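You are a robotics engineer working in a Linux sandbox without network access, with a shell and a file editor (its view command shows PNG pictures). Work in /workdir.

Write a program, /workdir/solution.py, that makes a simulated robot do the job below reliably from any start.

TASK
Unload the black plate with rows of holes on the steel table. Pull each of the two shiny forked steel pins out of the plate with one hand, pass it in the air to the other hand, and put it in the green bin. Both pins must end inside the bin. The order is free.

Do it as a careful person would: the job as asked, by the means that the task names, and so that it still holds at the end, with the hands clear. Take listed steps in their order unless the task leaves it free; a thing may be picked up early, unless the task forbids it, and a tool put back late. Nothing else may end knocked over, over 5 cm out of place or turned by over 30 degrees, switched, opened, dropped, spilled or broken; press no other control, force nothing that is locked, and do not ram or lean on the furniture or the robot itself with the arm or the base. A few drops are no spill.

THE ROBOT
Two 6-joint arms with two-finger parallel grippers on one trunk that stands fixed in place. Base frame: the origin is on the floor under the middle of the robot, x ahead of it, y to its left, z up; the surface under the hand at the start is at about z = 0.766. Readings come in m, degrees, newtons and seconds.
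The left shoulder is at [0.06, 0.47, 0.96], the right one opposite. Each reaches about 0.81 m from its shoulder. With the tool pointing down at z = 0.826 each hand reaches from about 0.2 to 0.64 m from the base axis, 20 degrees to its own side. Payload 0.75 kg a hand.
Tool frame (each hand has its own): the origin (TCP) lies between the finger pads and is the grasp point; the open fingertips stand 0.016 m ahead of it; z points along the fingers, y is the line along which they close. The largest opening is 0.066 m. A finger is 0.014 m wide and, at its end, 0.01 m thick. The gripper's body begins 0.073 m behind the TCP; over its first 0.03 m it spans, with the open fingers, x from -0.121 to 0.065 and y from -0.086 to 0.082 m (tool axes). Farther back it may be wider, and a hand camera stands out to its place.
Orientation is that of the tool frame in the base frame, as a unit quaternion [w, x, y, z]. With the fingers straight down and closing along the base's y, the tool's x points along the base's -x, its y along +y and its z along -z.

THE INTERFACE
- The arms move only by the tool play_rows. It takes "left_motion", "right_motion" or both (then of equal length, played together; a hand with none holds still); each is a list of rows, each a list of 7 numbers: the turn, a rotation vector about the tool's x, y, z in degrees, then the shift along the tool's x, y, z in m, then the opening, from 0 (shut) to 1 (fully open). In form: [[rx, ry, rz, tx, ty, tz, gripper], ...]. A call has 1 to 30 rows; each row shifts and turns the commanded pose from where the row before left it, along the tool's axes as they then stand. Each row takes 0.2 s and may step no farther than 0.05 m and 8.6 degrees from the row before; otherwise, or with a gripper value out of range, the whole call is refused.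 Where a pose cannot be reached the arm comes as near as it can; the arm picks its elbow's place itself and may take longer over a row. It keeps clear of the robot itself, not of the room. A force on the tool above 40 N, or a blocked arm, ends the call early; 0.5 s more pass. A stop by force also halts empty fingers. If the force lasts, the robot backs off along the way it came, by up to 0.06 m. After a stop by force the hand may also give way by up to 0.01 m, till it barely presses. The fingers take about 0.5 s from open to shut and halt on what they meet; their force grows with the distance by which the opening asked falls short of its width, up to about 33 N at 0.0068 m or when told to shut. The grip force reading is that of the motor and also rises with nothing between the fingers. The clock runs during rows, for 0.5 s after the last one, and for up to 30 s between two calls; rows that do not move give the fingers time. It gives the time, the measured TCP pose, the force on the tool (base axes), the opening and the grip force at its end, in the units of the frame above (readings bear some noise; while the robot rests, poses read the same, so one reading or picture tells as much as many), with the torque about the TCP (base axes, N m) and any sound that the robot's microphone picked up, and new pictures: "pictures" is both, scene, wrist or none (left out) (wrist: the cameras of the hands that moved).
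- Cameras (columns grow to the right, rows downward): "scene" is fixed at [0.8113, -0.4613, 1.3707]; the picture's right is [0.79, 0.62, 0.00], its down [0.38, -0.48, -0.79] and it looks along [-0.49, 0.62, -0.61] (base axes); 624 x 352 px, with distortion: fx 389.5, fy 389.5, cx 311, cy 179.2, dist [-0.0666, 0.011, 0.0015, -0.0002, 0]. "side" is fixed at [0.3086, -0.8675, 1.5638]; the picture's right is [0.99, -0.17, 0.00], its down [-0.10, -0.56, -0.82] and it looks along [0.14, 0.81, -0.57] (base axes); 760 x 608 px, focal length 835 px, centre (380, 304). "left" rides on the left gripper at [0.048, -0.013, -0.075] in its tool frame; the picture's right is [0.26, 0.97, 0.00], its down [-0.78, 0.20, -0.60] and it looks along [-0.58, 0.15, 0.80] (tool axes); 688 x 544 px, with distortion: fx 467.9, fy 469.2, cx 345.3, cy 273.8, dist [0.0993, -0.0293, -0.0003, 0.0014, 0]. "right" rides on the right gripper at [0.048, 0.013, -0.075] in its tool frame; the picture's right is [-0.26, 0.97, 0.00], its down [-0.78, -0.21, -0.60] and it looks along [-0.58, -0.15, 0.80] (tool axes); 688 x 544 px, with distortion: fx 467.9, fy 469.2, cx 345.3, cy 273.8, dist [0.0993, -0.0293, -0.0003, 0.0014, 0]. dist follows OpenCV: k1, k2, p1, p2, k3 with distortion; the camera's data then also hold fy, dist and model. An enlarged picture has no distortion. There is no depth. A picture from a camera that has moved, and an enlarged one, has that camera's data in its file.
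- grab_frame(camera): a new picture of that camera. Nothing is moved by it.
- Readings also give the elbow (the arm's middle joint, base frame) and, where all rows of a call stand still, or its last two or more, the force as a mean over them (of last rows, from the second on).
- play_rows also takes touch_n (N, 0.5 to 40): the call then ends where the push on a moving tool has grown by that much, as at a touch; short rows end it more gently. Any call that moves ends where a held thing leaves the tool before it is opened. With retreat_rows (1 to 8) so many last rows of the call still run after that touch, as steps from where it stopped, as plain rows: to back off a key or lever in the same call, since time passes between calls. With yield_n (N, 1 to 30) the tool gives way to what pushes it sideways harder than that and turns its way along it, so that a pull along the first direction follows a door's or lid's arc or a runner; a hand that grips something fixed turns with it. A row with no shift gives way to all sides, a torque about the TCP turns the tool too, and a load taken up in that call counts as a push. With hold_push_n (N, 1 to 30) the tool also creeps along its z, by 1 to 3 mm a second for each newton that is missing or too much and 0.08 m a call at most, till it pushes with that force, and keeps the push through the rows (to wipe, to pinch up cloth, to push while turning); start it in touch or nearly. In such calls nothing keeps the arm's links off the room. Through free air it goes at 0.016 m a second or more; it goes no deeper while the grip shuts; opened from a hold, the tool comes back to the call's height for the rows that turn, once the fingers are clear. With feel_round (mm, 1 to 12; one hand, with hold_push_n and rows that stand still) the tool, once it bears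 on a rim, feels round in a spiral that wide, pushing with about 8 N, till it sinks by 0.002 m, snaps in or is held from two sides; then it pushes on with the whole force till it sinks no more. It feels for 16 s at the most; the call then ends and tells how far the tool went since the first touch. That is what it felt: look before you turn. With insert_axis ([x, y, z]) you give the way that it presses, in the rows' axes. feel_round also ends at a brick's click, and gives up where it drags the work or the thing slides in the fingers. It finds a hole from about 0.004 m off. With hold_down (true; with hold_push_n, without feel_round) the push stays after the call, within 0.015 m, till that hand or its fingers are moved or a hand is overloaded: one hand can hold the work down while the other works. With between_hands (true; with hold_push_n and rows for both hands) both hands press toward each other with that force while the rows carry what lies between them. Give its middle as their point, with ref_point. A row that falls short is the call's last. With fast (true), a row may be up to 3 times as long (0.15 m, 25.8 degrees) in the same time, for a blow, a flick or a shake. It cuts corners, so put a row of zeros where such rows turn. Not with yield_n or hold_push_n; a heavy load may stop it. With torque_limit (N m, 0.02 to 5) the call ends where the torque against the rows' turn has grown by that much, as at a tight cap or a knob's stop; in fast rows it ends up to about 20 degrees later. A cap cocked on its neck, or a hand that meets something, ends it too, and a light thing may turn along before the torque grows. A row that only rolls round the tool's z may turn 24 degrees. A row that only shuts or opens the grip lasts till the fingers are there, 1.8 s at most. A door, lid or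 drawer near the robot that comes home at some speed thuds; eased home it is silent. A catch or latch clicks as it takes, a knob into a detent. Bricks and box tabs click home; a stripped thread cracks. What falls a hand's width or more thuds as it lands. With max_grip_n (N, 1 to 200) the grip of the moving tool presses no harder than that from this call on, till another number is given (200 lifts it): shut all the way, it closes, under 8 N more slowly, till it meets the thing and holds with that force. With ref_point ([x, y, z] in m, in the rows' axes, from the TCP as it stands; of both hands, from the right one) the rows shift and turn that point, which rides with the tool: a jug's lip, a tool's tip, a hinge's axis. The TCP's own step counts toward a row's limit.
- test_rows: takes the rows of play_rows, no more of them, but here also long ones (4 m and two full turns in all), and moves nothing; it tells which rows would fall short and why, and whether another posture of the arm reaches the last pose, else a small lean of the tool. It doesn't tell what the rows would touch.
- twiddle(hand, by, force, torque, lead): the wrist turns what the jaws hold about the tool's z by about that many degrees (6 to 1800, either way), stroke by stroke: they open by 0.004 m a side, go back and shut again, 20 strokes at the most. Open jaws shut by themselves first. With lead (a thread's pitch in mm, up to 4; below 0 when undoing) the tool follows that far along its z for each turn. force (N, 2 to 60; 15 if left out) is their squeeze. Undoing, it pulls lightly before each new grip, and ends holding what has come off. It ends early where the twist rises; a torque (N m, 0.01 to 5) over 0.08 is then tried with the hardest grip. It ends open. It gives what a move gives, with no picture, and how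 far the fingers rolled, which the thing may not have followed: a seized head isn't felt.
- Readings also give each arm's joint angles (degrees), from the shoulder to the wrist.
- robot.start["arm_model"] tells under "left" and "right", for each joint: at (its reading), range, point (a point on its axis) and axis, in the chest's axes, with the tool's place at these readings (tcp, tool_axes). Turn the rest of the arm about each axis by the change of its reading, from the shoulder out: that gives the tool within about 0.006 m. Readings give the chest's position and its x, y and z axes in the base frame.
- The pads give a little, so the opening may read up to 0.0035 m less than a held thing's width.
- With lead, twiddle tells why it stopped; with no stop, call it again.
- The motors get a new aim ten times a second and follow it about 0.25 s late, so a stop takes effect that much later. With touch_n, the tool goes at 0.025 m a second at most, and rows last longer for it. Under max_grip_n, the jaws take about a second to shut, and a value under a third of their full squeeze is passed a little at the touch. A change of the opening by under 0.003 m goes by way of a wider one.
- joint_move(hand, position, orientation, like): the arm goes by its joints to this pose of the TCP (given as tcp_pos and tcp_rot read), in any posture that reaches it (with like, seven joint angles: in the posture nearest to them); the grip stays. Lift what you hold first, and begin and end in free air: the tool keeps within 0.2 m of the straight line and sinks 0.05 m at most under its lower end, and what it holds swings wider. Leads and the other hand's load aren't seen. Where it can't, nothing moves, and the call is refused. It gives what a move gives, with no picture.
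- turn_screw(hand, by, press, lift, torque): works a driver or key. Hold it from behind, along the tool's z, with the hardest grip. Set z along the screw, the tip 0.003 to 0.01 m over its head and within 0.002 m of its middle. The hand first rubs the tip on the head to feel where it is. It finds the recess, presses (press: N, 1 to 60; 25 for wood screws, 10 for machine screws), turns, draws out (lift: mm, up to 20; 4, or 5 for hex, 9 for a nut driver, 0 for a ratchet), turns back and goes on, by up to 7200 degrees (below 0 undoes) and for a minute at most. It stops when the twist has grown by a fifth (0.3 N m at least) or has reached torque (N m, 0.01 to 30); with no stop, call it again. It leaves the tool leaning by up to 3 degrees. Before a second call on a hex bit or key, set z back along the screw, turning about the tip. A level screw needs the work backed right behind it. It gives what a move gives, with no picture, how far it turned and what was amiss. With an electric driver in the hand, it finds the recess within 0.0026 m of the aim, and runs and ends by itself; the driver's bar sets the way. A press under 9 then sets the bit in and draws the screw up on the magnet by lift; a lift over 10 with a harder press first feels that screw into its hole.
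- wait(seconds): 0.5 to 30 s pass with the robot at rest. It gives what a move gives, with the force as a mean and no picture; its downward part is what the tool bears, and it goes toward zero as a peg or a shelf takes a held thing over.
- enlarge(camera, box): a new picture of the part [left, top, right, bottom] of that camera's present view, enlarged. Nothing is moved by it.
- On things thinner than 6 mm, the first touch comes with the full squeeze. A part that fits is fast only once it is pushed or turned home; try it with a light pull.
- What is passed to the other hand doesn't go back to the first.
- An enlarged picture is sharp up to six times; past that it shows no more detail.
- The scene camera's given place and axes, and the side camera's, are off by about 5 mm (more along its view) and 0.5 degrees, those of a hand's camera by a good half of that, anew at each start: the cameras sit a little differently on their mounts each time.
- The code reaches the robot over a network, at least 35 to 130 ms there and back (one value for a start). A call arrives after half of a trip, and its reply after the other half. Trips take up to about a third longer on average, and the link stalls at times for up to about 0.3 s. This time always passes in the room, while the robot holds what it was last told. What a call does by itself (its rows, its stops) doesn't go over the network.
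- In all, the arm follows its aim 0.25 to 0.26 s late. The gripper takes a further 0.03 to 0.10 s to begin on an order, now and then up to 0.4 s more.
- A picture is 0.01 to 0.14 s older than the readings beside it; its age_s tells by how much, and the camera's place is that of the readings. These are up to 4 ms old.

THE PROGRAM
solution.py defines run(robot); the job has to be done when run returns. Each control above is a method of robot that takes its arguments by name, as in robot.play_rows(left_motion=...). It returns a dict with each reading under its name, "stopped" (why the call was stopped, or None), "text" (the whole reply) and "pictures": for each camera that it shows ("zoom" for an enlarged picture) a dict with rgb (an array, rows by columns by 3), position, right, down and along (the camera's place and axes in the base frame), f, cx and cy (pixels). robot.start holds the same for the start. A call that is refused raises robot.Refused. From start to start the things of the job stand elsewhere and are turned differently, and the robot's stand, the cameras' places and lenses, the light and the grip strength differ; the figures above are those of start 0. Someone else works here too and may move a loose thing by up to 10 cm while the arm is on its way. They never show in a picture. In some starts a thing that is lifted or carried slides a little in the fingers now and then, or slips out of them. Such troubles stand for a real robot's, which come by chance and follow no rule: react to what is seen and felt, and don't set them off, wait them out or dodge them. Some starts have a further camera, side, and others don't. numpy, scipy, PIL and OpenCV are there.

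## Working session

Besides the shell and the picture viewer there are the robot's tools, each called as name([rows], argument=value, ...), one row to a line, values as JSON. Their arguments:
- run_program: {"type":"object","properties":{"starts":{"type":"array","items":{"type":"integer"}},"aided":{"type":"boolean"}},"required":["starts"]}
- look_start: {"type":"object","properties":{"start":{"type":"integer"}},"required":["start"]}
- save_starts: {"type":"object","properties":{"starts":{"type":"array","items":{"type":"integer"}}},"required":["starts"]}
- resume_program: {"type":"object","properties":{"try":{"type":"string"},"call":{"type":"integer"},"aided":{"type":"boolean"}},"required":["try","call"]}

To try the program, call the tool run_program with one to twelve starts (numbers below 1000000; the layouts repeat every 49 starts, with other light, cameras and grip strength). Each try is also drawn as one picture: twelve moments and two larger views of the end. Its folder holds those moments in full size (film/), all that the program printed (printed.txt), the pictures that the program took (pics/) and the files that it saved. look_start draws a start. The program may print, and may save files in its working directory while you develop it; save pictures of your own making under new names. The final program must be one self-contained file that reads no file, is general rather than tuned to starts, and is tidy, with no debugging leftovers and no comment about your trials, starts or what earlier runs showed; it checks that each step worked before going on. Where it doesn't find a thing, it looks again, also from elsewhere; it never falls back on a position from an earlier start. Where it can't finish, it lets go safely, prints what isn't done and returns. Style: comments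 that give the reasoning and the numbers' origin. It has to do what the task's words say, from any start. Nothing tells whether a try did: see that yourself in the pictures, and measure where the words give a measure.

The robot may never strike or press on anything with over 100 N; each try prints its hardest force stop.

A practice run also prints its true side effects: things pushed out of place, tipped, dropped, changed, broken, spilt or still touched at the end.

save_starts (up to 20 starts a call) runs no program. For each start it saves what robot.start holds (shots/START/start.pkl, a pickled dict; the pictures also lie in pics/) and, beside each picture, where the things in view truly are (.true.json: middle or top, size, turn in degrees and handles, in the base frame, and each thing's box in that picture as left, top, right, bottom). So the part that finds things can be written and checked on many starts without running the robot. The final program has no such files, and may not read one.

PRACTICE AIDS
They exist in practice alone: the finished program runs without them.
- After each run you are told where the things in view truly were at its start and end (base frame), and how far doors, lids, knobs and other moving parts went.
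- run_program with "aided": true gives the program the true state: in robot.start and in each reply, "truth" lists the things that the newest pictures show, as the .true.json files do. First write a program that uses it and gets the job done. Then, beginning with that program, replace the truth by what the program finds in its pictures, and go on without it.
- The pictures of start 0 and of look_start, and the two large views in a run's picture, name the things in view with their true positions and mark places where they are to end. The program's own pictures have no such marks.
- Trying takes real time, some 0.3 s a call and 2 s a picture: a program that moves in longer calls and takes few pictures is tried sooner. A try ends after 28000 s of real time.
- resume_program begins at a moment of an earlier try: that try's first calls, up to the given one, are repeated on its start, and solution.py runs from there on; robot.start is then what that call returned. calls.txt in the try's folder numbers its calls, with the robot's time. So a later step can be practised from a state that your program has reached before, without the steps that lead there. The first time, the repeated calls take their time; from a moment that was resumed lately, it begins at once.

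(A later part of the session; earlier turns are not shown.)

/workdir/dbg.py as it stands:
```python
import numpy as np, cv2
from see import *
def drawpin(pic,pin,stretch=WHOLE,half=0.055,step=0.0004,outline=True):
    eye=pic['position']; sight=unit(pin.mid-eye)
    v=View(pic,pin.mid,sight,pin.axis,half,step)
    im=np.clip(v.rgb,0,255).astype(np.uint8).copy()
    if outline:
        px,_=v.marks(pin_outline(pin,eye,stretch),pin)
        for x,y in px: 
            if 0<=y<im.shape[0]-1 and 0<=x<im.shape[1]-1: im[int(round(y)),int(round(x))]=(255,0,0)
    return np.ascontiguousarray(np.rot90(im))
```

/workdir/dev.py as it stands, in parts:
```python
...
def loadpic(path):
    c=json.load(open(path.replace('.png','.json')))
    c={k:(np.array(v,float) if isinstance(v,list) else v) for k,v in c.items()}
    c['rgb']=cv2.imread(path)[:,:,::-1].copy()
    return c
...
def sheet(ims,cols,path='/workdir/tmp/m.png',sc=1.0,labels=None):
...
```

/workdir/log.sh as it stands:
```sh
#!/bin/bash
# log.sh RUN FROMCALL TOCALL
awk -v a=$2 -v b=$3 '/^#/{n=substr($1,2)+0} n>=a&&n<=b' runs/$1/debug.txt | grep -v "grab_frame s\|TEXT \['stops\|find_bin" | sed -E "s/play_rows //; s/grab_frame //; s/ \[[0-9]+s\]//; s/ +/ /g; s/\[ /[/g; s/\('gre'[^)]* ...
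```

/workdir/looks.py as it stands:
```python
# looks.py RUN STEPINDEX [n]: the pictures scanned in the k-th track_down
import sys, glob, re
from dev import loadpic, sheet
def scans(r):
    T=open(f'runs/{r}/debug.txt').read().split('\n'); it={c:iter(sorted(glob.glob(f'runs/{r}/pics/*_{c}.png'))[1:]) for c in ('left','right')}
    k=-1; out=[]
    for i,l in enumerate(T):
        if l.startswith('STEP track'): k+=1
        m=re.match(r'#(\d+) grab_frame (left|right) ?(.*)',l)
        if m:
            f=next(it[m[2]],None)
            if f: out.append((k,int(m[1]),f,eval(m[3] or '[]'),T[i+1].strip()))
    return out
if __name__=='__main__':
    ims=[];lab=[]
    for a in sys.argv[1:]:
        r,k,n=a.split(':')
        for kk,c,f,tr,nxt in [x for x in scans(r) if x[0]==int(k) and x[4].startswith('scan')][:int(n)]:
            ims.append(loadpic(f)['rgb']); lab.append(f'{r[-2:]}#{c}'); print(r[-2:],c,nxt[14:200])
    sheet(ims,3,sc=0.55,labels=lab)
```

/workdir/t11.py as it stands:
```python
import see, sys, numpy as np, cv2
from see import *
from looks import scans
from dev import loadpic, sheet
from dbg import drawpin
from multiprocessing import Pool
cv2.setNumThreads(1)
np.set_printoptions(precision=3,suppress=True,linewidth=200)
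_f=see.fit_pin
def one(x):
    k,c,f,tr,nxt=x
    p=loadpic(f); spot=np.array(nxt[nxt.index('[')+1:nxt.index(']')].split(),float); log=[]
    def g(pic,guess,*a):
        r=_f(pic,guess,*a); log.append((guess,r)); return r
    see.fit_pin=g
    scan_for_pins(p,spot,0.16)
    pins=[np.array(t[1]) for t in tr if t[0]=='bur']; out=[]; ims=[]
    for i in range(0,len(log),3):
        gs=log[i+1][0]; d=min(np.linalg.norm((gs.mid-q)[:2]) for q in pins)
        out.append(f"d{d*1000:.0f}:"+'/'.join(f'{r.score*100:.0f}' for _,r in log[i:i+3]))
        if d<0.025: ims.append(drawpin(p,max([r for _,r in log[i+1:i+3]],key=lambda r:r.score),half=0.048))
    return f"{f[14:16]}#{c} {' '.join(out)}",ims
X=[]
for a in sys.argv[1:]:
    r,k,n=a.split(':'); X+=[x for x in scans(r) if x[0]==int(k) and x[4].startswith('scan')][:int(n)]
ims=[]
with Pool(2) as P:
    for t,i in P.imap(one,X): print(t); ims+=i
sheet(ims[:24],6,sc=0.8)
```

```bash
cd /workdir && grep -h "TEXT" runs/*/debug.txt | sed -E 's/[0-9]+(\.[0-9]+)?/N/g' | cut -c1-420 | sort | uniq -c | sort -rn | head -12
```

```text
      6    TEXT ['heard: thud']
      6    TEXT ["left joints allow a turn about the tool's z of: [N, -N]", 'heard: thud']
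      4    TEXT ['stops so far: N, the hardest at N N', 'stopped in row N (right hand): the force on the tool passed its limit at N N (the readings are from after the stop); the commanded pose is now the measured one']
      3    TEXT ["right joints allow a turn about the tool's z of: [N, -N]", 'stopped in row N (right hand): the held thing left the tool; the commanded pose is now the measured one']
      1    TEXT ['stops so far: N, the hardest at N N', 'stopped in row N (right hand): the force on the tool passed its limit at N N (the readings are from after the stop) (hand on the other arm); the commanded pose is now the measured one']
      1    TEXT ['stops so far: N, the hardest at N N', 'stopped in row N (left hand): the force on the tool passed its limit at N N (the readings are from after the stop); the commanded pose is now the measured one']
      1    TEXT ['stopped in row N (left hand): the held thing left the tool; the commanded pose is now the measured one']
```

```bash
cd /workdir && cat > solution.py <<'EOF'
import numpy as np
def show(tag, r, h):
    print(tag, r[h+"_tcp_pos"], r[h+"_tcp_rot"], np.round(r[h+"_joint angles"]), r["stopped"], [k for k in r if not k.startswith(("left","right","chest"))])
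    print("   ", [l for l in r["text"].split("\n") if not l.startswith(("left_", "right_", "chest", "clock"))])
def run(robot):
    h="right"
    def play(tag,rows):
        r=robot.play_rows(right_motion=rows); show(tag,r,h); return r
    play("out", [[0,0,0,-0.03,0,0,1]]*14+[[0,0,0,0,0,0,1]]*2)
    play("still", [[0,0,0,0,0,0,1]]*2)
    play("back", [[0,0,0,0.03,0,0,1]]*8+[[0,0,0,0,0,0,1]]*2)
    play("roll", [[0,0,20,0,0,0,1]]*10+[[0,0,0,0,0,0,1]]*2)
    play("unroll", [[0,0,-20,0,0,0,1]]*10+[[0,0,0,0,0,0,1]]*2)
    r=robot.joint_move(hand=h, position=[0.24,-0.24,1.0], orientation=[0,0,1,0]); show("jm",r,h)
    play("still", [[0,0,0,0,0,0,1]]*2)
    print(robot.test_rows(right_motion=[[0,0,0,-0.6,0,0,1]]))
EOF
```

```text
(no output)
```

run_program(starts=[0], aided=true)

```text
start 0: the program ran to its end; ended at 14 s after 8 calls; force stops 0; side effects: none; picture: runs/013_start0/film.png
truly, at the start (base frame, m): burred steel pin middle [0.555, 0.005, 0.784], turned -80.0 degrees; green parts bin middle [0.525, 0.162, 0.78], turned -9.0 degrees; burred steel pin middle [0.555, -0.18, 0.784], turned -65.0 degrees; blue bench buffer middle [0.538, 0.5, 0.94], slid to 0.0 (shut 0.0, open 0.018); cream regulator knob middle [0.23, 0.461, 0.785], turned to 135.0 degrees (shut 0.0, open 270.0); bolt middle [0.695, 0.18, 0.759], turned -90.0 degrees; buffer switch middle [0.641, 0.49, 0.878], turned to 0.0 degrees (shut 0.0, open 45.0); buffer wheel spindle middle [0.535, 0.58, 1.003], turned to -0.0 degrees (shut 0.0, open 360.0)
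truly, at the end (base frame, m): burred steel pin middle [0.555, 0.005, 0.784], turned -80.0 degrees; green parts bin middle [0.525, 0.162, 0.78], turned -9.0 degrees; burred steel pin middle [0.555, -0.18, 0.784], turned -65.0 degrees; blue bench buffer middle [0.538, 0.5, 0.94], slid to 0.0 (shut 0.0, open 0.018); cream regulator knob middle [0.23, 0.461, 0.785], turned to 135.0 degrees (shut 0.0, open 270.0); bolt middle [0.695, 0.18, 0.759], turned -90.0 degrees; buffer switch middle [0.641, 0.49, 0.878], turned to 0.0 degrees (shut 0.0, open 45.0); buffer wheel spindle middle [0.535, 0.58, 1.003], turned to -0.0 degrees (shut 0.0, open 360.0)
truly, parts that move: blue bench buffer slides from 0 (shut) to 18 (open) mm: 0 at the start, 0 to 0 on the way, 0 at the end; cream regulator knob turns from 0 (shut) to 270 (open) degrees: 135 at the start, 135 to 135 on the way, 135 at the end; buffer switch turns from 0 (shut) to 45 (open) degrees: 0 at the start, 0 to 0 on the way, 0 at the end; buffer wheel spindle turns from 0 (shut) to 360 (open) degrees: -0 at the start, -0 to -0 on the way, -0 at the end
arm can: row 6 (row 6: joint 6 at its end (1 is at the shoulder); short by 0.001 m and 7.0 degrees)', "right joints allow a turn about the tool's z of: [0.0, -350.0]"]
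unroll [0.2467, -0.1101, 0.9925] [-0.009, -0.688, 0.725, -0.003] [ 63.  11.   0.  89.   0.  81. -24.] None ['stopped', 'text', 'clock', 'truth', 'pictures']
    ["right joints allow a turn about the tool's z of: [200.0, -150.0]"]
jm [0.2407, -0.2389, 0.9931] [-0.008, -0.004, 1.0, -0.011] [ 52. -10.   0. 114.   0.  77.  51.] None ['stopped', 'text', 'clock', 'truth', 'pictures']
    []
still [0.2402, -0.2398, 0.9921] [-0.009, -0.003, 1.0, -0.011] [ 52. -10.   0. 114.   0.  77.  52.] None ['stopped', 'text', 'clock', 'truth', 'pictures']
    ["right joints allow a turn about the tool's z of: [120.0, -220.0]"]
{'stopped': None, 'text': 'right hand would fall short: row 1 (row 1: the arm is stretched; short by 0.274 m and 0.0 degrees; no clear posture reaches the last pose from here)', 'right hand would fall short': 'row 1 (row 1: the arm is stretched; short by 0.274 m and 0.0 degrees; no clear posture reaches the last pose from here)', 'truth': [{'name': 'burred steel pin', 'centre': [0.555, 0.005, 0.784], 'size': [0.018, 0.018, 0.068], 'yaw': -80.0, 'tilt': 0, 'foot_top_z': [0.75, 0.818]}, {'name': 'green parts bin', 'centre': [0.525, 0.162, 0.78], 'size': [0.13, 0.19, 0.06], 'yaw': -9.0, 'tilt': 0, 'foot_top_z': [0.75, 0.81]}, {'name': 'burred steel pin', 'centre': [0.555, -0.18, 0.784], 'size': [0.018, 0.018, 0.068], 'yaw': -65.0, 'tilt': 0, 'foot_top_z': [0.75, 0.818]}, {'name': 'blue bench buffer', 'centre': [0.538, 0.5, 0.94], 'moves': 'slides', 'axis': [-1.0, 0.0, 0.0], 'now': 0.0, 'shut_open': [0.0, 0.018]}, {'name': 'cream regulator knob', 'centre': [0.23, 0.461, 0.785], 'handles': [[0.224, 0.461, 0.785]], 'moves': 'turns', 'axis': [1.0, 0.0, 0.0], 'pivot': [0.25, 0.461, 0.785], 'now': 135.0, 'shut_open': [0.0, 270.0]}, {'name': 'bolt', 'centre': [0.695, 0.18, 0.759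], 'size': [0.058, 0.02, 0.017], 'yaw': -90.0, 'tilt': 0, 'foot_top_z': [0.75, 0.767]}, {'name': 'buffer switch', 'centre': [0.641, 0.49, 0.878], 'handles': [[0.645, 0.489, 0.878]], 'moves': 'turns', 'axis': [0.0, 0.0, 1.0], 'pivot': [0.625, 0.497, 0.878], 'now': 0.0, 'shut_open': [0.0, 45.0]}, {'name': 'buffer wheel spindle', 'centre': [0.535, 0.58, 1.003], 'handles': [[0.535, 0.812, 1.071]], 'moves': 'turns', 'axis': [0.0, 1.0, 0.0], 'pivot': [0.535, 0.502, 1.003], 'now': -0.0, 'shut_open': [0.0, 360.0]}], 'pictures': {}}
```

```bash
cd /workdir && head -c 2600 runs/013_start0/printed.txt
```

```text
out [0.485, -0.1107, 0.9975] [-0.002, -0.001, 1.0, 0.0] [ 40.  54.   0.  14.   0. 112.  40.] None ['stopped', 'text', 'clock', 'truth', 'pictures']
    ['right hand out of reach, approached as far as the arm can: row 6 (row 6: the arm is stretched; short by 0.031 m and 0.0 degrees)', "right joints allow a turn about the tool's z of: [130.0, -210.0]"]
still [0.4851, -0.1108, 0.9976] [-0.002, -0.001, 1.0, 0.0] [ 40.  54.   0.  14.   0. 112.  40.] None ['stopped', 'text', 'clock', 'truth', 'pictures']
    ["right joints allow a turn about the tool's z of: [130.0, -210.0]"]
back [0.2453, -0.1106, 0.9924] [-0.006, -0.002, 1.0, -0.013] [63. 11.  0. 89.  0. 82. 63.] None ['stopped', 'text', 'clock', 'truth', 'pictures']
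    ["right joints allow a turn about the tool's z of: [110.0, -230.0]"]
roll [0.2456, -0.1096, 0.9925] [0.006, 0.83, 0.558, -0.009] [ 63.  11.   0.  89.  -0.  81. 175.] None ['stopped', 'text', 'clock', 'truth', 'pictures']
    ['right hand out of reach, approached as far as the arm can: row 6 (row 6: joint 6 at its end (1 is at the shoulder); short by 0.001 m and 7.0 degrees)', "right joints allow a turn about the tool's z of: [0.0, -350.0]"]
unroll [0.2467, -0.1101, 0.9925] [-0.009, -0.688, 0.725, -0.003] [ 63.  11.   0.  89.   0.  81. -24.] None ['stopped', 'text', 'clock', 'truth', 'pictures']
    ["right joints allow a turn about the tool's z of: [200.0, -150.0]"]
jm [0.2407, -0.2389, 0.9931] [-0.008, -0.004, 1.0, -0.011] [ 52. -10.   0. 114.   0.  77.  51.] None ['stopped', 'text', 'clock', 'truth', 'pictures']
    []
still [0.2402, -0.2398, 0.9921] [-0.009, -0.003, 1.0, -0.011] [ 52. -10.   0. 114.   0.  77.  52.] None ['stopped', 'text', 'clock', 'truth', 'pictures']
    ["right joints allow a turn about the tool's z of: [120.0, -220.0]"]
{'stopped': None, 'text': 'right hand would fall short: row 1 (row 1: the arm is stretched; short by 0.274 m and 0.0 degrees; no clear posture reaches the last pose from here)', 'right hand would fall short': 'row 1 (row 1: the arm is stretched; short by 0.274 m and 0.0 degrees; no clear posture reaches the last pose from here)', 'truth': [{'name': 'burred steel pin', 'centre': [0.555, 0.005, 0.784], 'size': [0.018, 0.018, 0.068], 'yaw': -80.0, 'tilt': 0, 'foot_top_z': [0.75, 0.818]}, {'name': 'green parts bin', 'centre': [0.525, 0.162, 0.78], 'size': [0.13, 0.19, 0.06], 'yaw': -9.0, 'tilt': 0, 'foot_top_z': [0.75, 0.81]}, {'name': 'burred steel pin', 'centre': [0.555, -0.18, 0.784], 'size': [0.018, 0.018, 0.068], 'yaw': -65.0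, 'tilt': 0, 'foot_top_z': [0.75, 0.818]}, {'name': 'blue bench buffer', 'cen
```

```bash
cd /workdir && ./log.sh 012_start2 44 79 200 | grep -v "^#[0-9]* r \|^#[0-9]* l " | head -50; tail -1 runs/012_start2/printed.txt; tail -1 runs/012_start4/printed.txt; tail -1 runs/012_start5/printed.txt
```

```text
 TEXT ['heard: thud']
RIG drop left [.362 .02 .894 5.68 -2.196 7.418]
!! raise Dropped the pin slipped out of the left hand
STEP track_down
#50 left [([.555, -.045, .784], -80.0, 0), ([.4, .006, .759], -83.0, 91)]
 scan at [.362 .02 .766] [(.57, [.541, -.06, .787], [-.0, .0, 1.0], False)]
#52 left [([.555, -.045, .784], -80.0, 0), ([.4, .006, .759], -83.0, 91)]
 scan at [.362 .02 .766] []
#55 left [([.555, -.045, .784], -80.0, 0), ([.4, .006, .759], -83.0, 91)]
 scan at [.362 .02 .766] [(.34, [.402, .006, .763], [-1.0, -.1, -.0], False)]
#57 left [([.555, -.045, .784], -80.0, 0), ([.4, .006, .759], -83.0, 91)]
 scan at [.362 -.1 .766] [(.43, [.401, .002, .759], [-1.0, -.0, .0], False), (.25, [.503, -.328, .744], [-.1, .0, 1.0], False)]
 gp left [.399 .002 .767 10. -10. -55. ] worth .16 miss [85 15 -157]
#59 left [([.555, -.045, .784], -80.0, 0), ([.4, .006, .759], -83.0, 91)]
 scan at [.401 .002 .759] [(.54, [.544, -.056, .788], [-.0, .0, 1.0], False), (.28, [.285, .007, .793], [.0, .1, 1.0], False)]
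#61 left [([.555, -.045, .784], -80.0, 0), ([.4, .006, .759], -83.0, 91)]
 scan at [.362 .14 .766] [(.37, [.516, -.041, .788], [.0, .1, 1.0], False), (.27, [.483, .267, .775], [-1.0, .0, .3], False)]
#63 left [([.555, -.045, .784], -80.0, 0), ([.4, .006, .759], -83.0, 91)]
 scan at [.482 .02 .766] [(.25, [.391, .009, .755], [-1.0, -.2, .0], False), (.58, [.536, -.05, .789], [-.0, .0, 1.0], False), (.26, [.586, .101, .797], [-.0, .2, 1.0], False)]
#65 left [([.555, -.045, .784], -80.0, 0), ([.4, .006, .759], -83.0, 91)]
 scan at [.482 -.1 .766] [(.6, [.552, -.05, .788], [-.0, .0, 1.0], False)]
#67 left [([.555, -.045, .784], -80.0, 0), ([.4, .006, .759], -83.0, 91)]
 scan at [.482 .14 .766] [(.57, [.536, -.05, .774], [-.0, .0, 1.0], False)]
#69 left [([.555, -.045, .784], -80.0, 0), ([.4, .006, .759], -83.0, 91)]
 scan at [.362 -.22 .766] [(.28, [.283, -.199, .776], [-.1, .0, 1.0], False)]
#71 left [([.555, -.045, .784], -80.0, 0), ([.4, .006, .759], -83.0, 91)]
 scan at [.602 .02 .766] [(.66, [.542, -.035, .785], [.0, -.0, 1.0], False), (.29, [.563, -.004, .792], [-.0, .1, 1.0], False)]
#73 left [([.555, -.045, .784], -80.0, 0), ([.4, .006, .759], -83.0, 91)]
 scan at [.482 -.22 .766] []
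#75 left [([.555, -.045, .784], -80.0, 0), ([.4, .006, .759], -83.0, 91)]
 scan at [.602 -.1 .766] [(.67, [.554, -.045, .79], [-.1, -.0, 1.0], False)]
#77 left [([.555, -.045, .784], -80.0, 0), ([.4, .006, .759], -83.0, 91)]
 scan at [.602 .14 .766] [(.59, [.528, -.036, .782], [.0, -.0, 1.0], False), (.27, [.526, -.017, .736], [-.1, .2, 1.0], False)]
#79 left [([.555, -.045, .784], -80.0, 0), ([.4, .006, .759], -83.0, 91)]
 scan at [.602 -.22 .766] []
!! raise Lost the pin was seen neither in the bin nor within reach
STEP track_down
calls 117 t 577.5 trac pickR pass put_ !Dropped trac !Lost trac pickR pass put_ !Dropped trac
calls 219 t 1146.5 trac pickR !Dropped trac pickR pass put_ !Dropped trac !Lost trac pickR pass !Dropped trac pickR !Failed trac pickR !Failed trac pickR !Failed trac pickR !Failed trac pickR !Failed trac pickR !Failed trac pickR !Failed trac pickR !Failed
calls 135 t 636.0 trac pickR pass put_ !Dropped trac !Lost trac pickR !Dropped trac pickR pass put_ trac
```

```bash
cd /workdir && python3 - <<'EOF'
import cv2, numpy as np
ims=[]
for s in (2,4,5):
    im=cv2.imread(f'runs/012_start{s}/film.png'); ims.append(im[600:1000])
cv2.imwrite('tmp/m.png',np.vstack(ims))
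EOF
```

```text
(no output)
```

View /workdir/tmp/m.png

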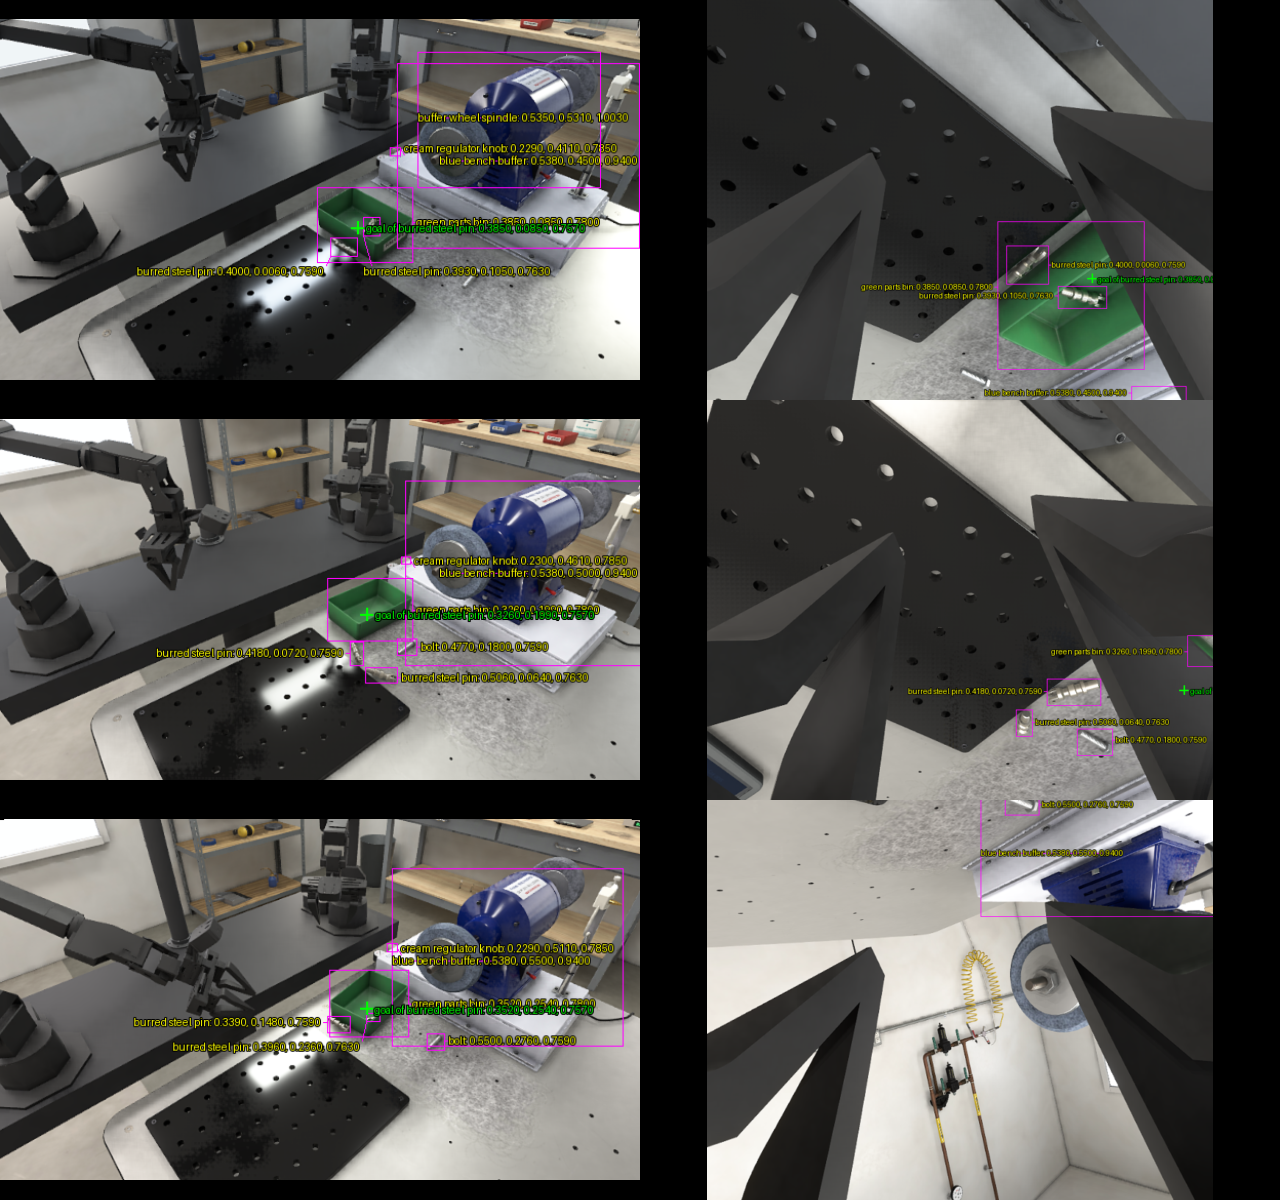

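```bash
cd /workdir && cat > t12.py <<'EOF'
# scores of true and false detections in logged scans
import sys, glob, numpy as np
from looks import scans
T=[];F=[]
for r in sorted(glob.glob('runs/01[12]_*')):
    r=r[5:]
    for k,c,f,tr,nxt in scans(r):
        if not nxt.startswith('scan'): continue
        found=eval(nxt[nxt.index('] [')+2:nxt.rindex(' [')])
        pins=[t for t in tr if t[0]=='bur']
        for s,mid,ax,inb in found:
            d=[np.linalg.norm(np.subtract(mid,t[1])[:2]) for t in pins]
            t=pins[int(np.argmin(d))] if d else None
            st=ax[2]>0.95
            if t and min(d)<0.035 and st==(t[3]<20): T.append((s,mid[2]-t[1][2],st,inb,t[1][2],r,c))
            else: F.append((s,mid[2],st,inb,r,c,round(min(d),3) if d else None))
for name,sel in (('standing',lambda t:t[2]),('lying plate',lambda t:not t[2] and t[4]>0.77),('lying table',lambda t:not t[2] and t[4]<0.761),('bin',lambda t:not t[2] and 0.761<=t[4]<=0.77)):
    X=[t for t in T if sel(t)]
    print(name,len(X),'score',np.percentile([t[0] for t in X],[0,10,25,50,75,100]).round(2),'dz',np.percentile([t[1] for t in X],[0,2,50,98,100]).round(3))
F.sort(reverse=True); print(len(F))
for f in F[:28]: print(f)
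EOF
python3 t12.py; ./log.sh 012_start5 100 135 120 | grep "^#[0-9]* r \|STEP\|!!\|route"
```

```text
standing 111 score [0.25 0.48 0.55 0.61 0.65 0.74] dz [-0.038 -0.026  0.006  0.02   0.026]
lying plate 20 score [0.28 0.33 0.39 0.42 0.46 0.53] dz [-0.006 -0.006 -0.003  0.001  0.001]
lying table 17 score [0.25 0.37 0.42 0.44 0.58 0.62] dz [-0.016 -0.014 -0.007  0.003  0.004]
bin 51 score [0.27 0.33 0.41 0.44 0.46 0.51] dz [-0.027 -0.022 -0.007  0.016  0.016]
87
(0.5, 0.718, True, False, '012_start1', 188, np.float64(0.004))
(0.44, 0.77, True, False, '011_start23', 188, np.float64(0.13))
(0.44, 0.722, True, False, '012_start1', 154, np.float64(0.007))
(0.43, 0.776, False, False, '011_start23', 168, np.float64(0.289))
(0.43, 0.654, False, False, '011_start23', 350, np.float64(0.55))
(0.42, 0.769, True, False, '011_start23', 116, np.float64(0.151))
(0.42, 0.732, True, False, '012_start4', 104, np.float64(0.022))
(0.41, 0.773, True, False, '012_start1', 91, np.float64(0.039))
(0.4, 0.82, True, False, '011_start23', 188, np.float64(0.16))
(0.4, 0.705, False, False, '011_start23', 174, np.float64(0.262))
(0.39, 0.723, True, False, '012_start4', 169, np.float64(0.009))
(0.38, 0.743, True, False, '012_start1', 186, np.float64(0.019))
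(0.37, 0.788, True, False, '012_start2', 61, np.float64(0.039))
(0.37, 0.745, True, False, '012_start8', 50, np.float64(0.026))
(0.36, 0.7, True, False, '012_start1', 186, np.float64(0.055))
(0.35, 0.744, True, False, '012_start5', 50, np.float64(0.084))
(0.34, 0.778, True, False, '012_start1', 154, np.float64(0.029))
(0.33, 0.73, False, False, '012_start4', 98, np.float64(0.621))
(0.33, 0.719, False, False, '012_start1', 13, np.float64(0.284))
(0.32, 0.759, False, False, '012_start4', 90, np.float64(0.5))
(0.31, 0.827, True, False, '012_start8', 34, np.float64(0.048))
(0.3, 0.82, True, False, '012_start4', 197, np.float64(0.048))
(0.3, 0.809, True, False, '012_start5', 71, np.float64(0.212))
(0.3, 0.777, False, False, '012_start4', 92, np.float64(0.294))
(0.3, 0.771, True, False, '012_start1', 190, np.float64(0.069))
(0.3, 0.753, True, False, '012_start8', 17, np.float64(0.307))
(0.3, 0.742, True, False, '012_start1', 17, np.float64(0.254))
(0.3, 0.741, False, False, '012_start4', 98, np.float64(0.502))
#100 r [.471 .049 .945] gap .04 F [-17 -26 -5] q [55 49 41 -14 62 -150] 
#101 r [.476 .056 .89 ] gap .04 F [1 3 5] q [55 52 44 -15 54 -148] 
#103 r [.491 .056 .806] gap .04 F [-17 -24 5] q [54 62 42 -16 48 -141] 
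#105 r [.496 .062 .785] gap .04 F [-18 -28 4] q [54 66 38 -16 48 -146] 
#107 r [.496 .062 .785] gap .0157 F [-18 -28 4] q [54 66 37 -16 48 -146] 
#108 r [.491 .058 .844] gap .0157 F [0 -1 -9] q [54 63 32 -14 60 -149] 
STEP pass_over
#109 r [.385 -.036 .927] gap .0157 F [6 16 -8] q [54 17 115 -174 12 172] 
#119 r [.383 -.038 .929] gap .0498 F [2 2 0] q [54 17 115 -174 12 172] 
#120 r [.343 -.091 .973] gap .0498 F [9 12 -5] q [54 1 127 -168 8 166] 
STEP put_in_bin
#121 r [.336 -.101 .972] gap .0498 F [4 8 -5] q [54 -1 127 -141 2 138] 
STEP track_down
```

```bash
cd /workdir && ./log.sh 012_start4 117 140 190; ./log.sh 012_start4 140 220 190 | grep "fit_pin\|STEP pick" | head -30
```

```text
#117 r [.52 -.003 .868] gap .0 F [14 13 -5] q [46 43 72 0 23 0] 
RIG drop right [.52 -.003 .868 42.649 .137 -.854]
!! raise Dropped the pin slipped out of the right hand
#118 r [.519 -.003 .868] gap .0398 F [12 13 -7] q [46 43 72 0 23 -1] 
STEP track_down
#119 r [.448 -.076 .905] gap .0398 F [-3 -2 -8] q [45 38 63 0 71 0] 
#120 r [.449 -.076 .906] gap .066 F [0 0 -7] q [45 38 63 0 71 0] 
#121 right [([.506, .064, .763], -52.0, 103), ([.418, .072, .759], 59.0, 91)]
 scan at [.52 -.003 .766] [(.51, [.505, .072, .759], [.8, .6, -.2], False)]
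 gp right [.517 .087 .766 -10. 20. 25. ] worth -.01 miss [68 163 -140]
 gp right [.501 .067 .768 35. . 5. ] worth .90 miss [52 143 -138]
 gp left [.502 .07 .767 5. -20. -75. ] worth .90 miss [264 -150 -233]
#122 r [.445 -.008 .914] gap .066 F [-18 -24 -4] q [50 49 41 0 80 0] 
#123 right [([.506, .064, .763], -52.0, 103), ([.418, .072, .759], 59.0, 91)]
 scan at [.505 .072 .759] [(.57, [.415, .08, .749], [.9, -.4, -.0], False), (.45, [.505, .07, .759], [.8, .6, -.2], False)]
STEP pick_up right 
#124 r [.444 -.006 .914] gap .04 F [-13 -16 -3] q [50 50 40 0 80 0] 
 gp right [.501 .066 .768 35. . 5. ] worth .90 miss [57 72 -146]
#125 r [.432 -.018 .857] gap .04 F [13 16 -5] q [51 34 86 0 27 5] 
#126 r [.447 .002 .827] gap .04 F [-11 -13 4] q [51 41 80 0 24 5] 
#127 right [([.506, .064, .763], -52.0, 103), ([.418, .072, .759], 59.0, 91)]
 fit_pin .00 [.502 .068 .761] ax [.719 .623 -.307] moved [-3 -2 2]
!! raise Failed the right hand lost sight of the pin
#128 r [.448 .002 .828] gap .04 F [-8 -11 5] q [51 41 80 0 24 5] 
STEP track_down
#129 r [.442 -.006 .923] gap .04 F [-20 -24 -5] q [51 49 39 0 82 0] 
#130 r [.441 -.006 .924] gap .0663 F [-11 -12 -4] q [51 49 39 0 82 0] 
#131 right [([.506, .064, .763], -52.0, 103), ([.418, .072, .759], 59.0, 91)]
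 scan at [.505 .07 .766] [(.58, [.415, .08, .75], [.9, -.4, -.0], False), (.37, [.515, .08, .741], [.8, .6, -.1], False), (.27, [.483, .185, .769], [-.0, -.0, 1.0], False)]
 gp right [.429 .069 .76 20. . 85. ] worth .30 miss [-12 75 -163]
 gp right [.415 .075 .761 20. -10. -80. ] worth .28 miss [-27 81 -162]
 gp left [.417 .078 .759 -15. . -15. ] worth .91 miss [178 -142 -242]
#132 r [.244 -.237 .998] gap .0663 F [9 11 2] q [52 -10 113 0 77 0] 
#133 l [.335 .106 .915] gap .066 F [-9 18 -2] q [59 24 86 -15 73 11] 
#134 left [([.506, .064, .763], -52.0, 103), ([.418, .072, .759], 59.0, 91)]
 scan at [.415 .08 .75 ] [(.32, [.511, .072, .752], [.8, .6, -.2], False)]
#135 l [.24 .218 .998] gap .066 F [8 -13 2] q [54 -8 111 0 77 0] 
#136 r [.424 .063 .932] gap .0663 F [-14 -21 -3] q [56 43 54 0 54 120] 
#137 right [([.506, .064, .763], -52.0, 103), ([.418, .072, .759], 59.0, 91)]
 scan at [.505 .07 .766] [(.42, [.509, .073, .763], [.8, .6, -.2], False), (.51, [.42, .081, .755], [.9, -.5, -.0], False)]
 gp right [.528 .083 .77 -10. -20. -5. ] worth -.03 miss [104 20 -162]
 gp right [.506 .068 .772 35. . 5. ] worth .88 miss [82 5 -161]
 gp left [.507 .071 .772 5. -20. -70. ] worth .88 miss [266 -148 -226]
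STEP pick_up right 
#138 r [.423 .065 .931] gap .0401 F [-12 -19 -4] q [56 43 53 0 54 120] 
 gp right [.506 .068 .772 35. . 5. ] worth .88 miss [83 4 -160]
#139 r [.433 -.01 .86 ] gap .0401 F [12 16 -5] q [51 35 84 0 28 5] 
#140 r [.449 .007 .831] gap .0401 F [-12 -13 4] q [51 41 79 0 25 5] 
 fit_pin .00 [.507 .073 .75 ] ax [.691 .58 -.432] moved [-3 0 -13]
STEP pick_up right 
 fit_pin .00 [.508 .074 .749] ax [.699 .577 -.422] moved [3 4 -11]
STEP pick_up right 
 fit_pin .00 [.506 .071 .761] ax [.762 .611 -.212] moved [1 1 2]
STEP pick_up right 
 fit_pin .00 [.507 .072 .75 ] ax [.688 .577 -.44 ] moved [-3 -1 -13]
STEP pick_up right 
 fit_pin .00 [.506 .072 .752] ax [.687 .614 -.389] moved [-4 -1 -10]
STEP pick_up right 
 fit_pin .00 [.505 .07 .761] ax [.767 .604 -.216] moved [-2 -3 3]
STEP pick_up right 
 fit_pin .00 [.506 .071 .761] ax [.767 .605 -.214] moved [0 0 3]
```

```bash
cd /workdir && python3 - <<'EOF'
from looks import scans
from dev import *
X=[x for x in scans('012_start4') if x[1] in (121,127,62,64,67,169)]
X+=[x for x in scans('012_start2') if x[1] in (50,52,55)]
print([(x[1],x[4][:60]) for x in X])
sheet([loadpic(x[2])['rgb'] for x in X],3,sc=0.62,labels=[x[1] for x in X])
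EOF
```

```text
[(62, 'scan_for_pins at [ 0.39  -0.027  0.766] [(0.5, [0.419, 0.081'), (64, 'scan_for_pins at [0.419 0.081 0.752] [(0.52, [0.553, 0.014, '), (121, 'scan_for_pins at [ 0.52  -0.003  0.766] [(0.51, [0.505, 0.07'), (127, 'fit_pin 0.00 [0.502 0.068 0.761] ax [ 0.719  0.623 -0.307] m'), (169, 'scan_for_pins at [0.505 0.07  0.766] [(0.6, [0.415, 0.08, 0.'), (50, 'scan_for_pins at [0.362 0.02  0.766] [(0.57, [0.541, -0.06, '), (52, 'scan_for_pins at [0.362 0.02  0.766] [] [37s]'), (55, 'scan_for_pins at [0.362 0.02  0.766] [(0.34, [0.402, 0.006, ')]
```

View /workdir/tmp/m.png

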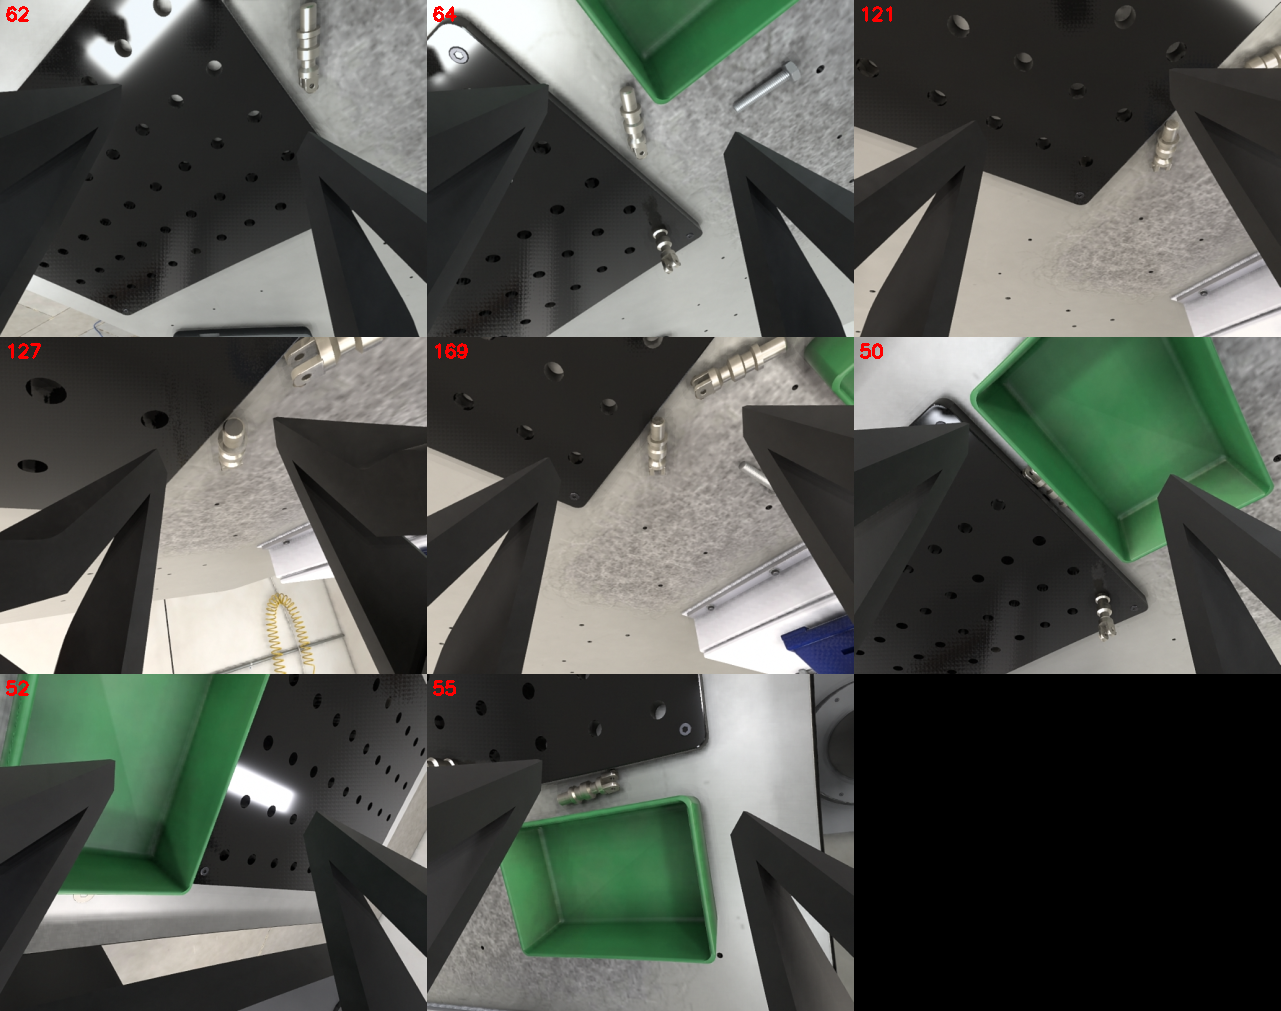

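```bash
cd /workdir && for f in $(grep -l "left the tool" runs/*/debug.txt runs/*/printed.txt 2>/dev/null); do echo "== $f"; grep -B4 "left the tool" $f | grep -v "^--" | cut -c1-130 | grep "^#\|STEP\|note" | tail -4; done; python3 t11.py 012_start4:3:2 012_start2:1:3 012_start5:1:4
```

```text
== runs/009_start10/debug.txt
#22 play_rows r t49.2 [ 0.549 -0.177  0.799] gap 0.0164 F [-8 -6  4] q [ 31  37 101   2  -3  -3] 
   note_held right [0.016 0.    0.016] [-0.71   0.    -0.704] [0.0s]
#23 play_rows r t52.4 [ 0.549 -0.177  0.892] gap 0.0 F [1 2 6] q [31 26 99  0 12  0] stopped in row 13 (right hand): the held thin
== runs/010_start22/debug.txt
#22 play_rows r t44.1 [ 0.553 -0.19   0.804] gap 0.0161 F [-11  -5   7] q [ 30  36 102  -8  -3   9] 
   note_held right [0.013 0.    0.013] [-0.686  0.    -0.727] [0.0s]
#23 play_rows r t47.5 [ 0.552 -0.192  0.896] gap 0.0 F [4 3 3] q [29 25 99  2 14  0] stopped in row 14 (right hand): the held thin
== runs/010_start23/debug.txt
#61 play_rows r t122.0 [0.551 0.007 0.799] gap 0.018 F [-14 -16   5] q [44 55 63  0 17  0] 
   note_held right [0.011 0.    0.013] [-0.709  0.    -0.705] [0.0s]
#62 play_rows r t125.3 [0.549 0.005 0.882] gap 0.0 F [6 6 2] q [44 47 60  0 30  0] stopped in row 14 (right hand): the held thing 
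== runs/012_start1/debug.txt
#58 play_rows l t203.9 [ 0.434 -0.011  0.782] gap 0.0158 F [-18  29   4] q [ 59  68  32 -21  78  61] 
   note_held left [0.003 0.    0.012] [-0.932  0.     0.363] [0s]
#59 play_rows l t206.9 [ 0.434 -0.009  0.867] gap 0.0002 F [-4  9 -1] q [ 59  67  16 -20  94  56] stopped in row 11 (left hand): t
4/#104 d27:66/18/19 d24:42/18/22 d55:36/15/16 d69:0/19/17 d139:28/16/12
2/#50 d105:0/17/12 d29:12/18/16 d17:57/16/14 d112:0/21/22 d83:25/23/16
2/#52 d121:17/22/22 d111:17/0/15 d48:25/16/14 d33:24/20/14 d274:11/15/12
2/#55 d5:25/20/35 d177:0/21/20 d110:0/16/12 d105:0/14/10 d194:0/14/14
5/#50 d7:49/14/22 d55:36/12/14 d39:0/16/14 d175:34/0/17 d43:0/14/14
5/#52 d35:0/11/14 d76:0/10/16 d149:20/17/20 d22:15/11/5 d130:0/13/11
5/#55 d2:0/17/24 d203:25/13/25 d69:0/18/15 d178:21/0/0 d235:22/11/19
5/#57 d116:0/13/14 d65:0/16/13 d38:0/15/13 d175:28/17/16 d32:22/0/15
```

```bash
cd /workdir && python3 t11.py 012_start4:2:8; ./log.sh 012_start4 24 66 150 | grep -v "^#[0-9]* left\|^#[0-9]* right"
```

```text
4/#62 d155:0/15/13 d2:0/14/49 d89:0/14/15 d173:0/23/16 d219:25/16/16
4/#64 d35:0/18/16 d25:53/20/20 d108:0/13/15 d130:21/15/16 d9:22/13/15
4/#66 d3:0/26/42 d48:0/10/13 d227:19/15/14 d81:18/12/10 d109:25/17/18
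4/#68 d33:52/22/18 d33:0/14/14 d109:0/18/17 d132:22/13/18 d10:0/15/14
4/#70 d170:0/9/13 d8:27/20/42 d149:0/13/18 d105:29/25/17 d103:30/15/16
4/#72 d35:52/22/17 d31:0/19/11 d118:0/21/20 d135:20/17/17 d12:0/13/14
4/#74 d284:0/19/17 d326:20/29/27 d224:0/13/12 d326:20/27/26 d326:20/27/26
4/#76 d124:19/16/15 d8:24/24/21 d16:49/19/16 d130:32/25/18 d107:0/12/12
#24 r [.554 -.177 .799] gap .05 F [-12 -8 4] q [30 38 100 -8 -3 7] 
 fit_pin .71 [.553 -.176 .782] ax [-.028 -.011 1. ] moved [0 0 0]
 side_grip [.553 -.177 .8 45. . -.372] miss [-1.3 .6 .9] ease [1.]
#26 r [.554 -.177 .8 ] gap .0164 F [-7 -5 4] q [30 38 100 -5 -3 4] 
 note_held right [.013 . .012] [-.688 . -.726]
#27 r [.551 -.179 .858] gap .0 F [0 0 -10] q [31 30 99 0 9 0] 
!! raise Dropped the pin slipped out of the right hand
#28 r [.552 -.179 .859] gap .0398 F [1 0 -8] q [30 30 99 2 9 -3] 
#29 r [.552 -.179 .86 ] gap .0398 F [2 1 -9] q [30 30 99 2 9 -3] 
STEP track_down
#30 r [.49 -.215 .939] gap .0398 F [-17 -10 -4] q [30 30 69 0 80 0] 
#31 r [.49 -.215 .939] gap .0659 F [5 3 2] q [30 30 69 0 80 0] 
 scan at [.551 -.179 .766] [(.68, [.544, -.182, .806], [-.0, -.0, 1.0], False)]
STEP pick_up right 
#33 r [.49 -.215 .938] gap .0503 F [6 4 2] q [30 30 69 0 80 0] 
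#34 r [.442 -.242 .902] gap .0503 F [12 6 -4] q [31 6 128 2 2 -2] 
#35 r [.462 -.228 .869] gap .0503 F [-11 -5 5] q [31 14 125 0 -4 1] 
 fit_pin .66 [.548 -.179 .8 ] ax [-.041 -.01 .999] moved [5 3 -6]
#37 r [.526 -.192 .831] gap .0503 F [-12 -7 3] q [31 29 108 -8 -2 7] 
 fit_pin .66 [.548 -.179 .799] ax [-.028 -.011 1. ] moved [-1 -1 -1]
#39 r [.548 -.181 .817] gap .0503 F [-11 -8 3] q [31 34 102 -3 -1 3] 
 fit_pin .64 [.548 -.181 .799] ax [-.033 -.015 .999] moved [0 -1 0]
 side_grip [.547 -.181 .817 45. . -.301] miss [-.9 .1 -.6] ease [1.]
#41 r [.548 -.18 .817] gap .0159 F [-9 -6 5] q [31 34 102 -3 -1 3] 
 note_held right [.014 . .013] [-.683 . -.73 ]
#42 r [.544 -.182 .874] gap .0159 F [-1 -1 -11] q [31 27 100 2 10 -2] 
STEP pass_over
#43 r [.39 -.033 .92 ] gap .0158 F [1 -1 -9] q [53 20 101 0 19 0] 
 fit_pin .48 [.387 -.034 .899] ax [.048 .076 .996] moved [-2 1 -2]
 note_held right [.015 . .014] [-.722 . -.692]
#45 l [.315 .074 .915] gap .066 F [-4 10 7] q [57 19 137 0 -56 5] 
#46 l [.33 .048 .884] gap .066 F [-6 9 9] q [57 28 130 0 -58 5] 
 fit_pin .64 [.401 -.04 .897] ax [.067 .051 .996] moved [12 -5 -3]
#48 l [.38 -.017 .88 ] gap .066 F [-9 13 7] q [57 36 111 0 -48 5] 
 fit_pin .61 [.4 -.038 .901] ax [.074 .047 .996] moved [-1 2 4]
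#50 l [.4 -.038 .885] gap .066 F [-10 14 6] q [56 38 104 0 -43 5] 
 fit_pin .60 [.399 -.037 .902] ax [.077 .04 .996] moved [0 1 1]
 side_grip [.398 -.037 .884 80. . -5.023] miss [-1.7 .7 -.8] ease [1.]
#52 l [.399 -.04 .885] gap .0169 F [-8 12 5] q [56 38 104 0 -43 5] 
 note_held left [-.016 . -.005] [-.987 . -.161]
#53 r [.391 -.031 .927] gap .0499 F [3 1 -4] q [53 19 100 -1 19 1] 
#54 r [.359 -.07 .987] gap .0499 F [9 12 -3] q [53 6 108 0 24 0] 
STEP put_in_bin
#55 r [.24 -.238 .997] gap .0499 F [7 10 0] q [52 -11 114 0 77 0] 
#56 l [.39 -.027 .86 ] gap .0169 F [-2 2 -6] q [56 34 104 -1 -21 5] 
#57 l [.39 -.027 .861] gap .0297 F [-1 1 1] q [56 34 104 -1 -21 5] 
 TEXT ['heard: thud']
#58 l [.39 -.027 .861] gap .0 F [2 -2 1] q [56 34 104 -1 -21 5] 
RIG drop left [.39 -.027 .861 63.183 .186 -4.024]
!! raise Dropped the pin slipped out of the left hand
#59 l [.39 -.027 .861] gap .0399 F [-1 2 1] q [56 34 104 -1 -21 5] 
STEP track_down
#60 l [.351 .034 .94 ] gap .0399 F [-12 20 -4] q [56 36 59 0 84 0] 
#61 l [.351 .034 .939] gap .066 F [2 -3 2] q [56 36 59 0 84 0] 
 scan at [.39 -.027 .766] [(.5, [.419, .081, .752], [.9, -.5, -.1], False)]
 gp left [.419 .081 .759 . . 165. ] worth .73 miss [67 47 -181]
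#63 l [.338 .103 .903] gap .066 F [11 -18 -1] q [59 27 84 -15 74 11] 
 scan at [.419 .081 .752] [(.52, [.553, .014, .775], [-.0, -.0, 1.0], False)]
#65 l [.408 .053 .918] gap .066 F [8 -11 -3] q [50 23 90 0 39 -120] 
 scan at [.39 -.027 .766] [(.44, [.417, .082, .748], [.8, -.5, -.0], False)]
 gp left [.418 .081 .756 -5. . 165. ] worth .77 miss [9 28 -162]
```

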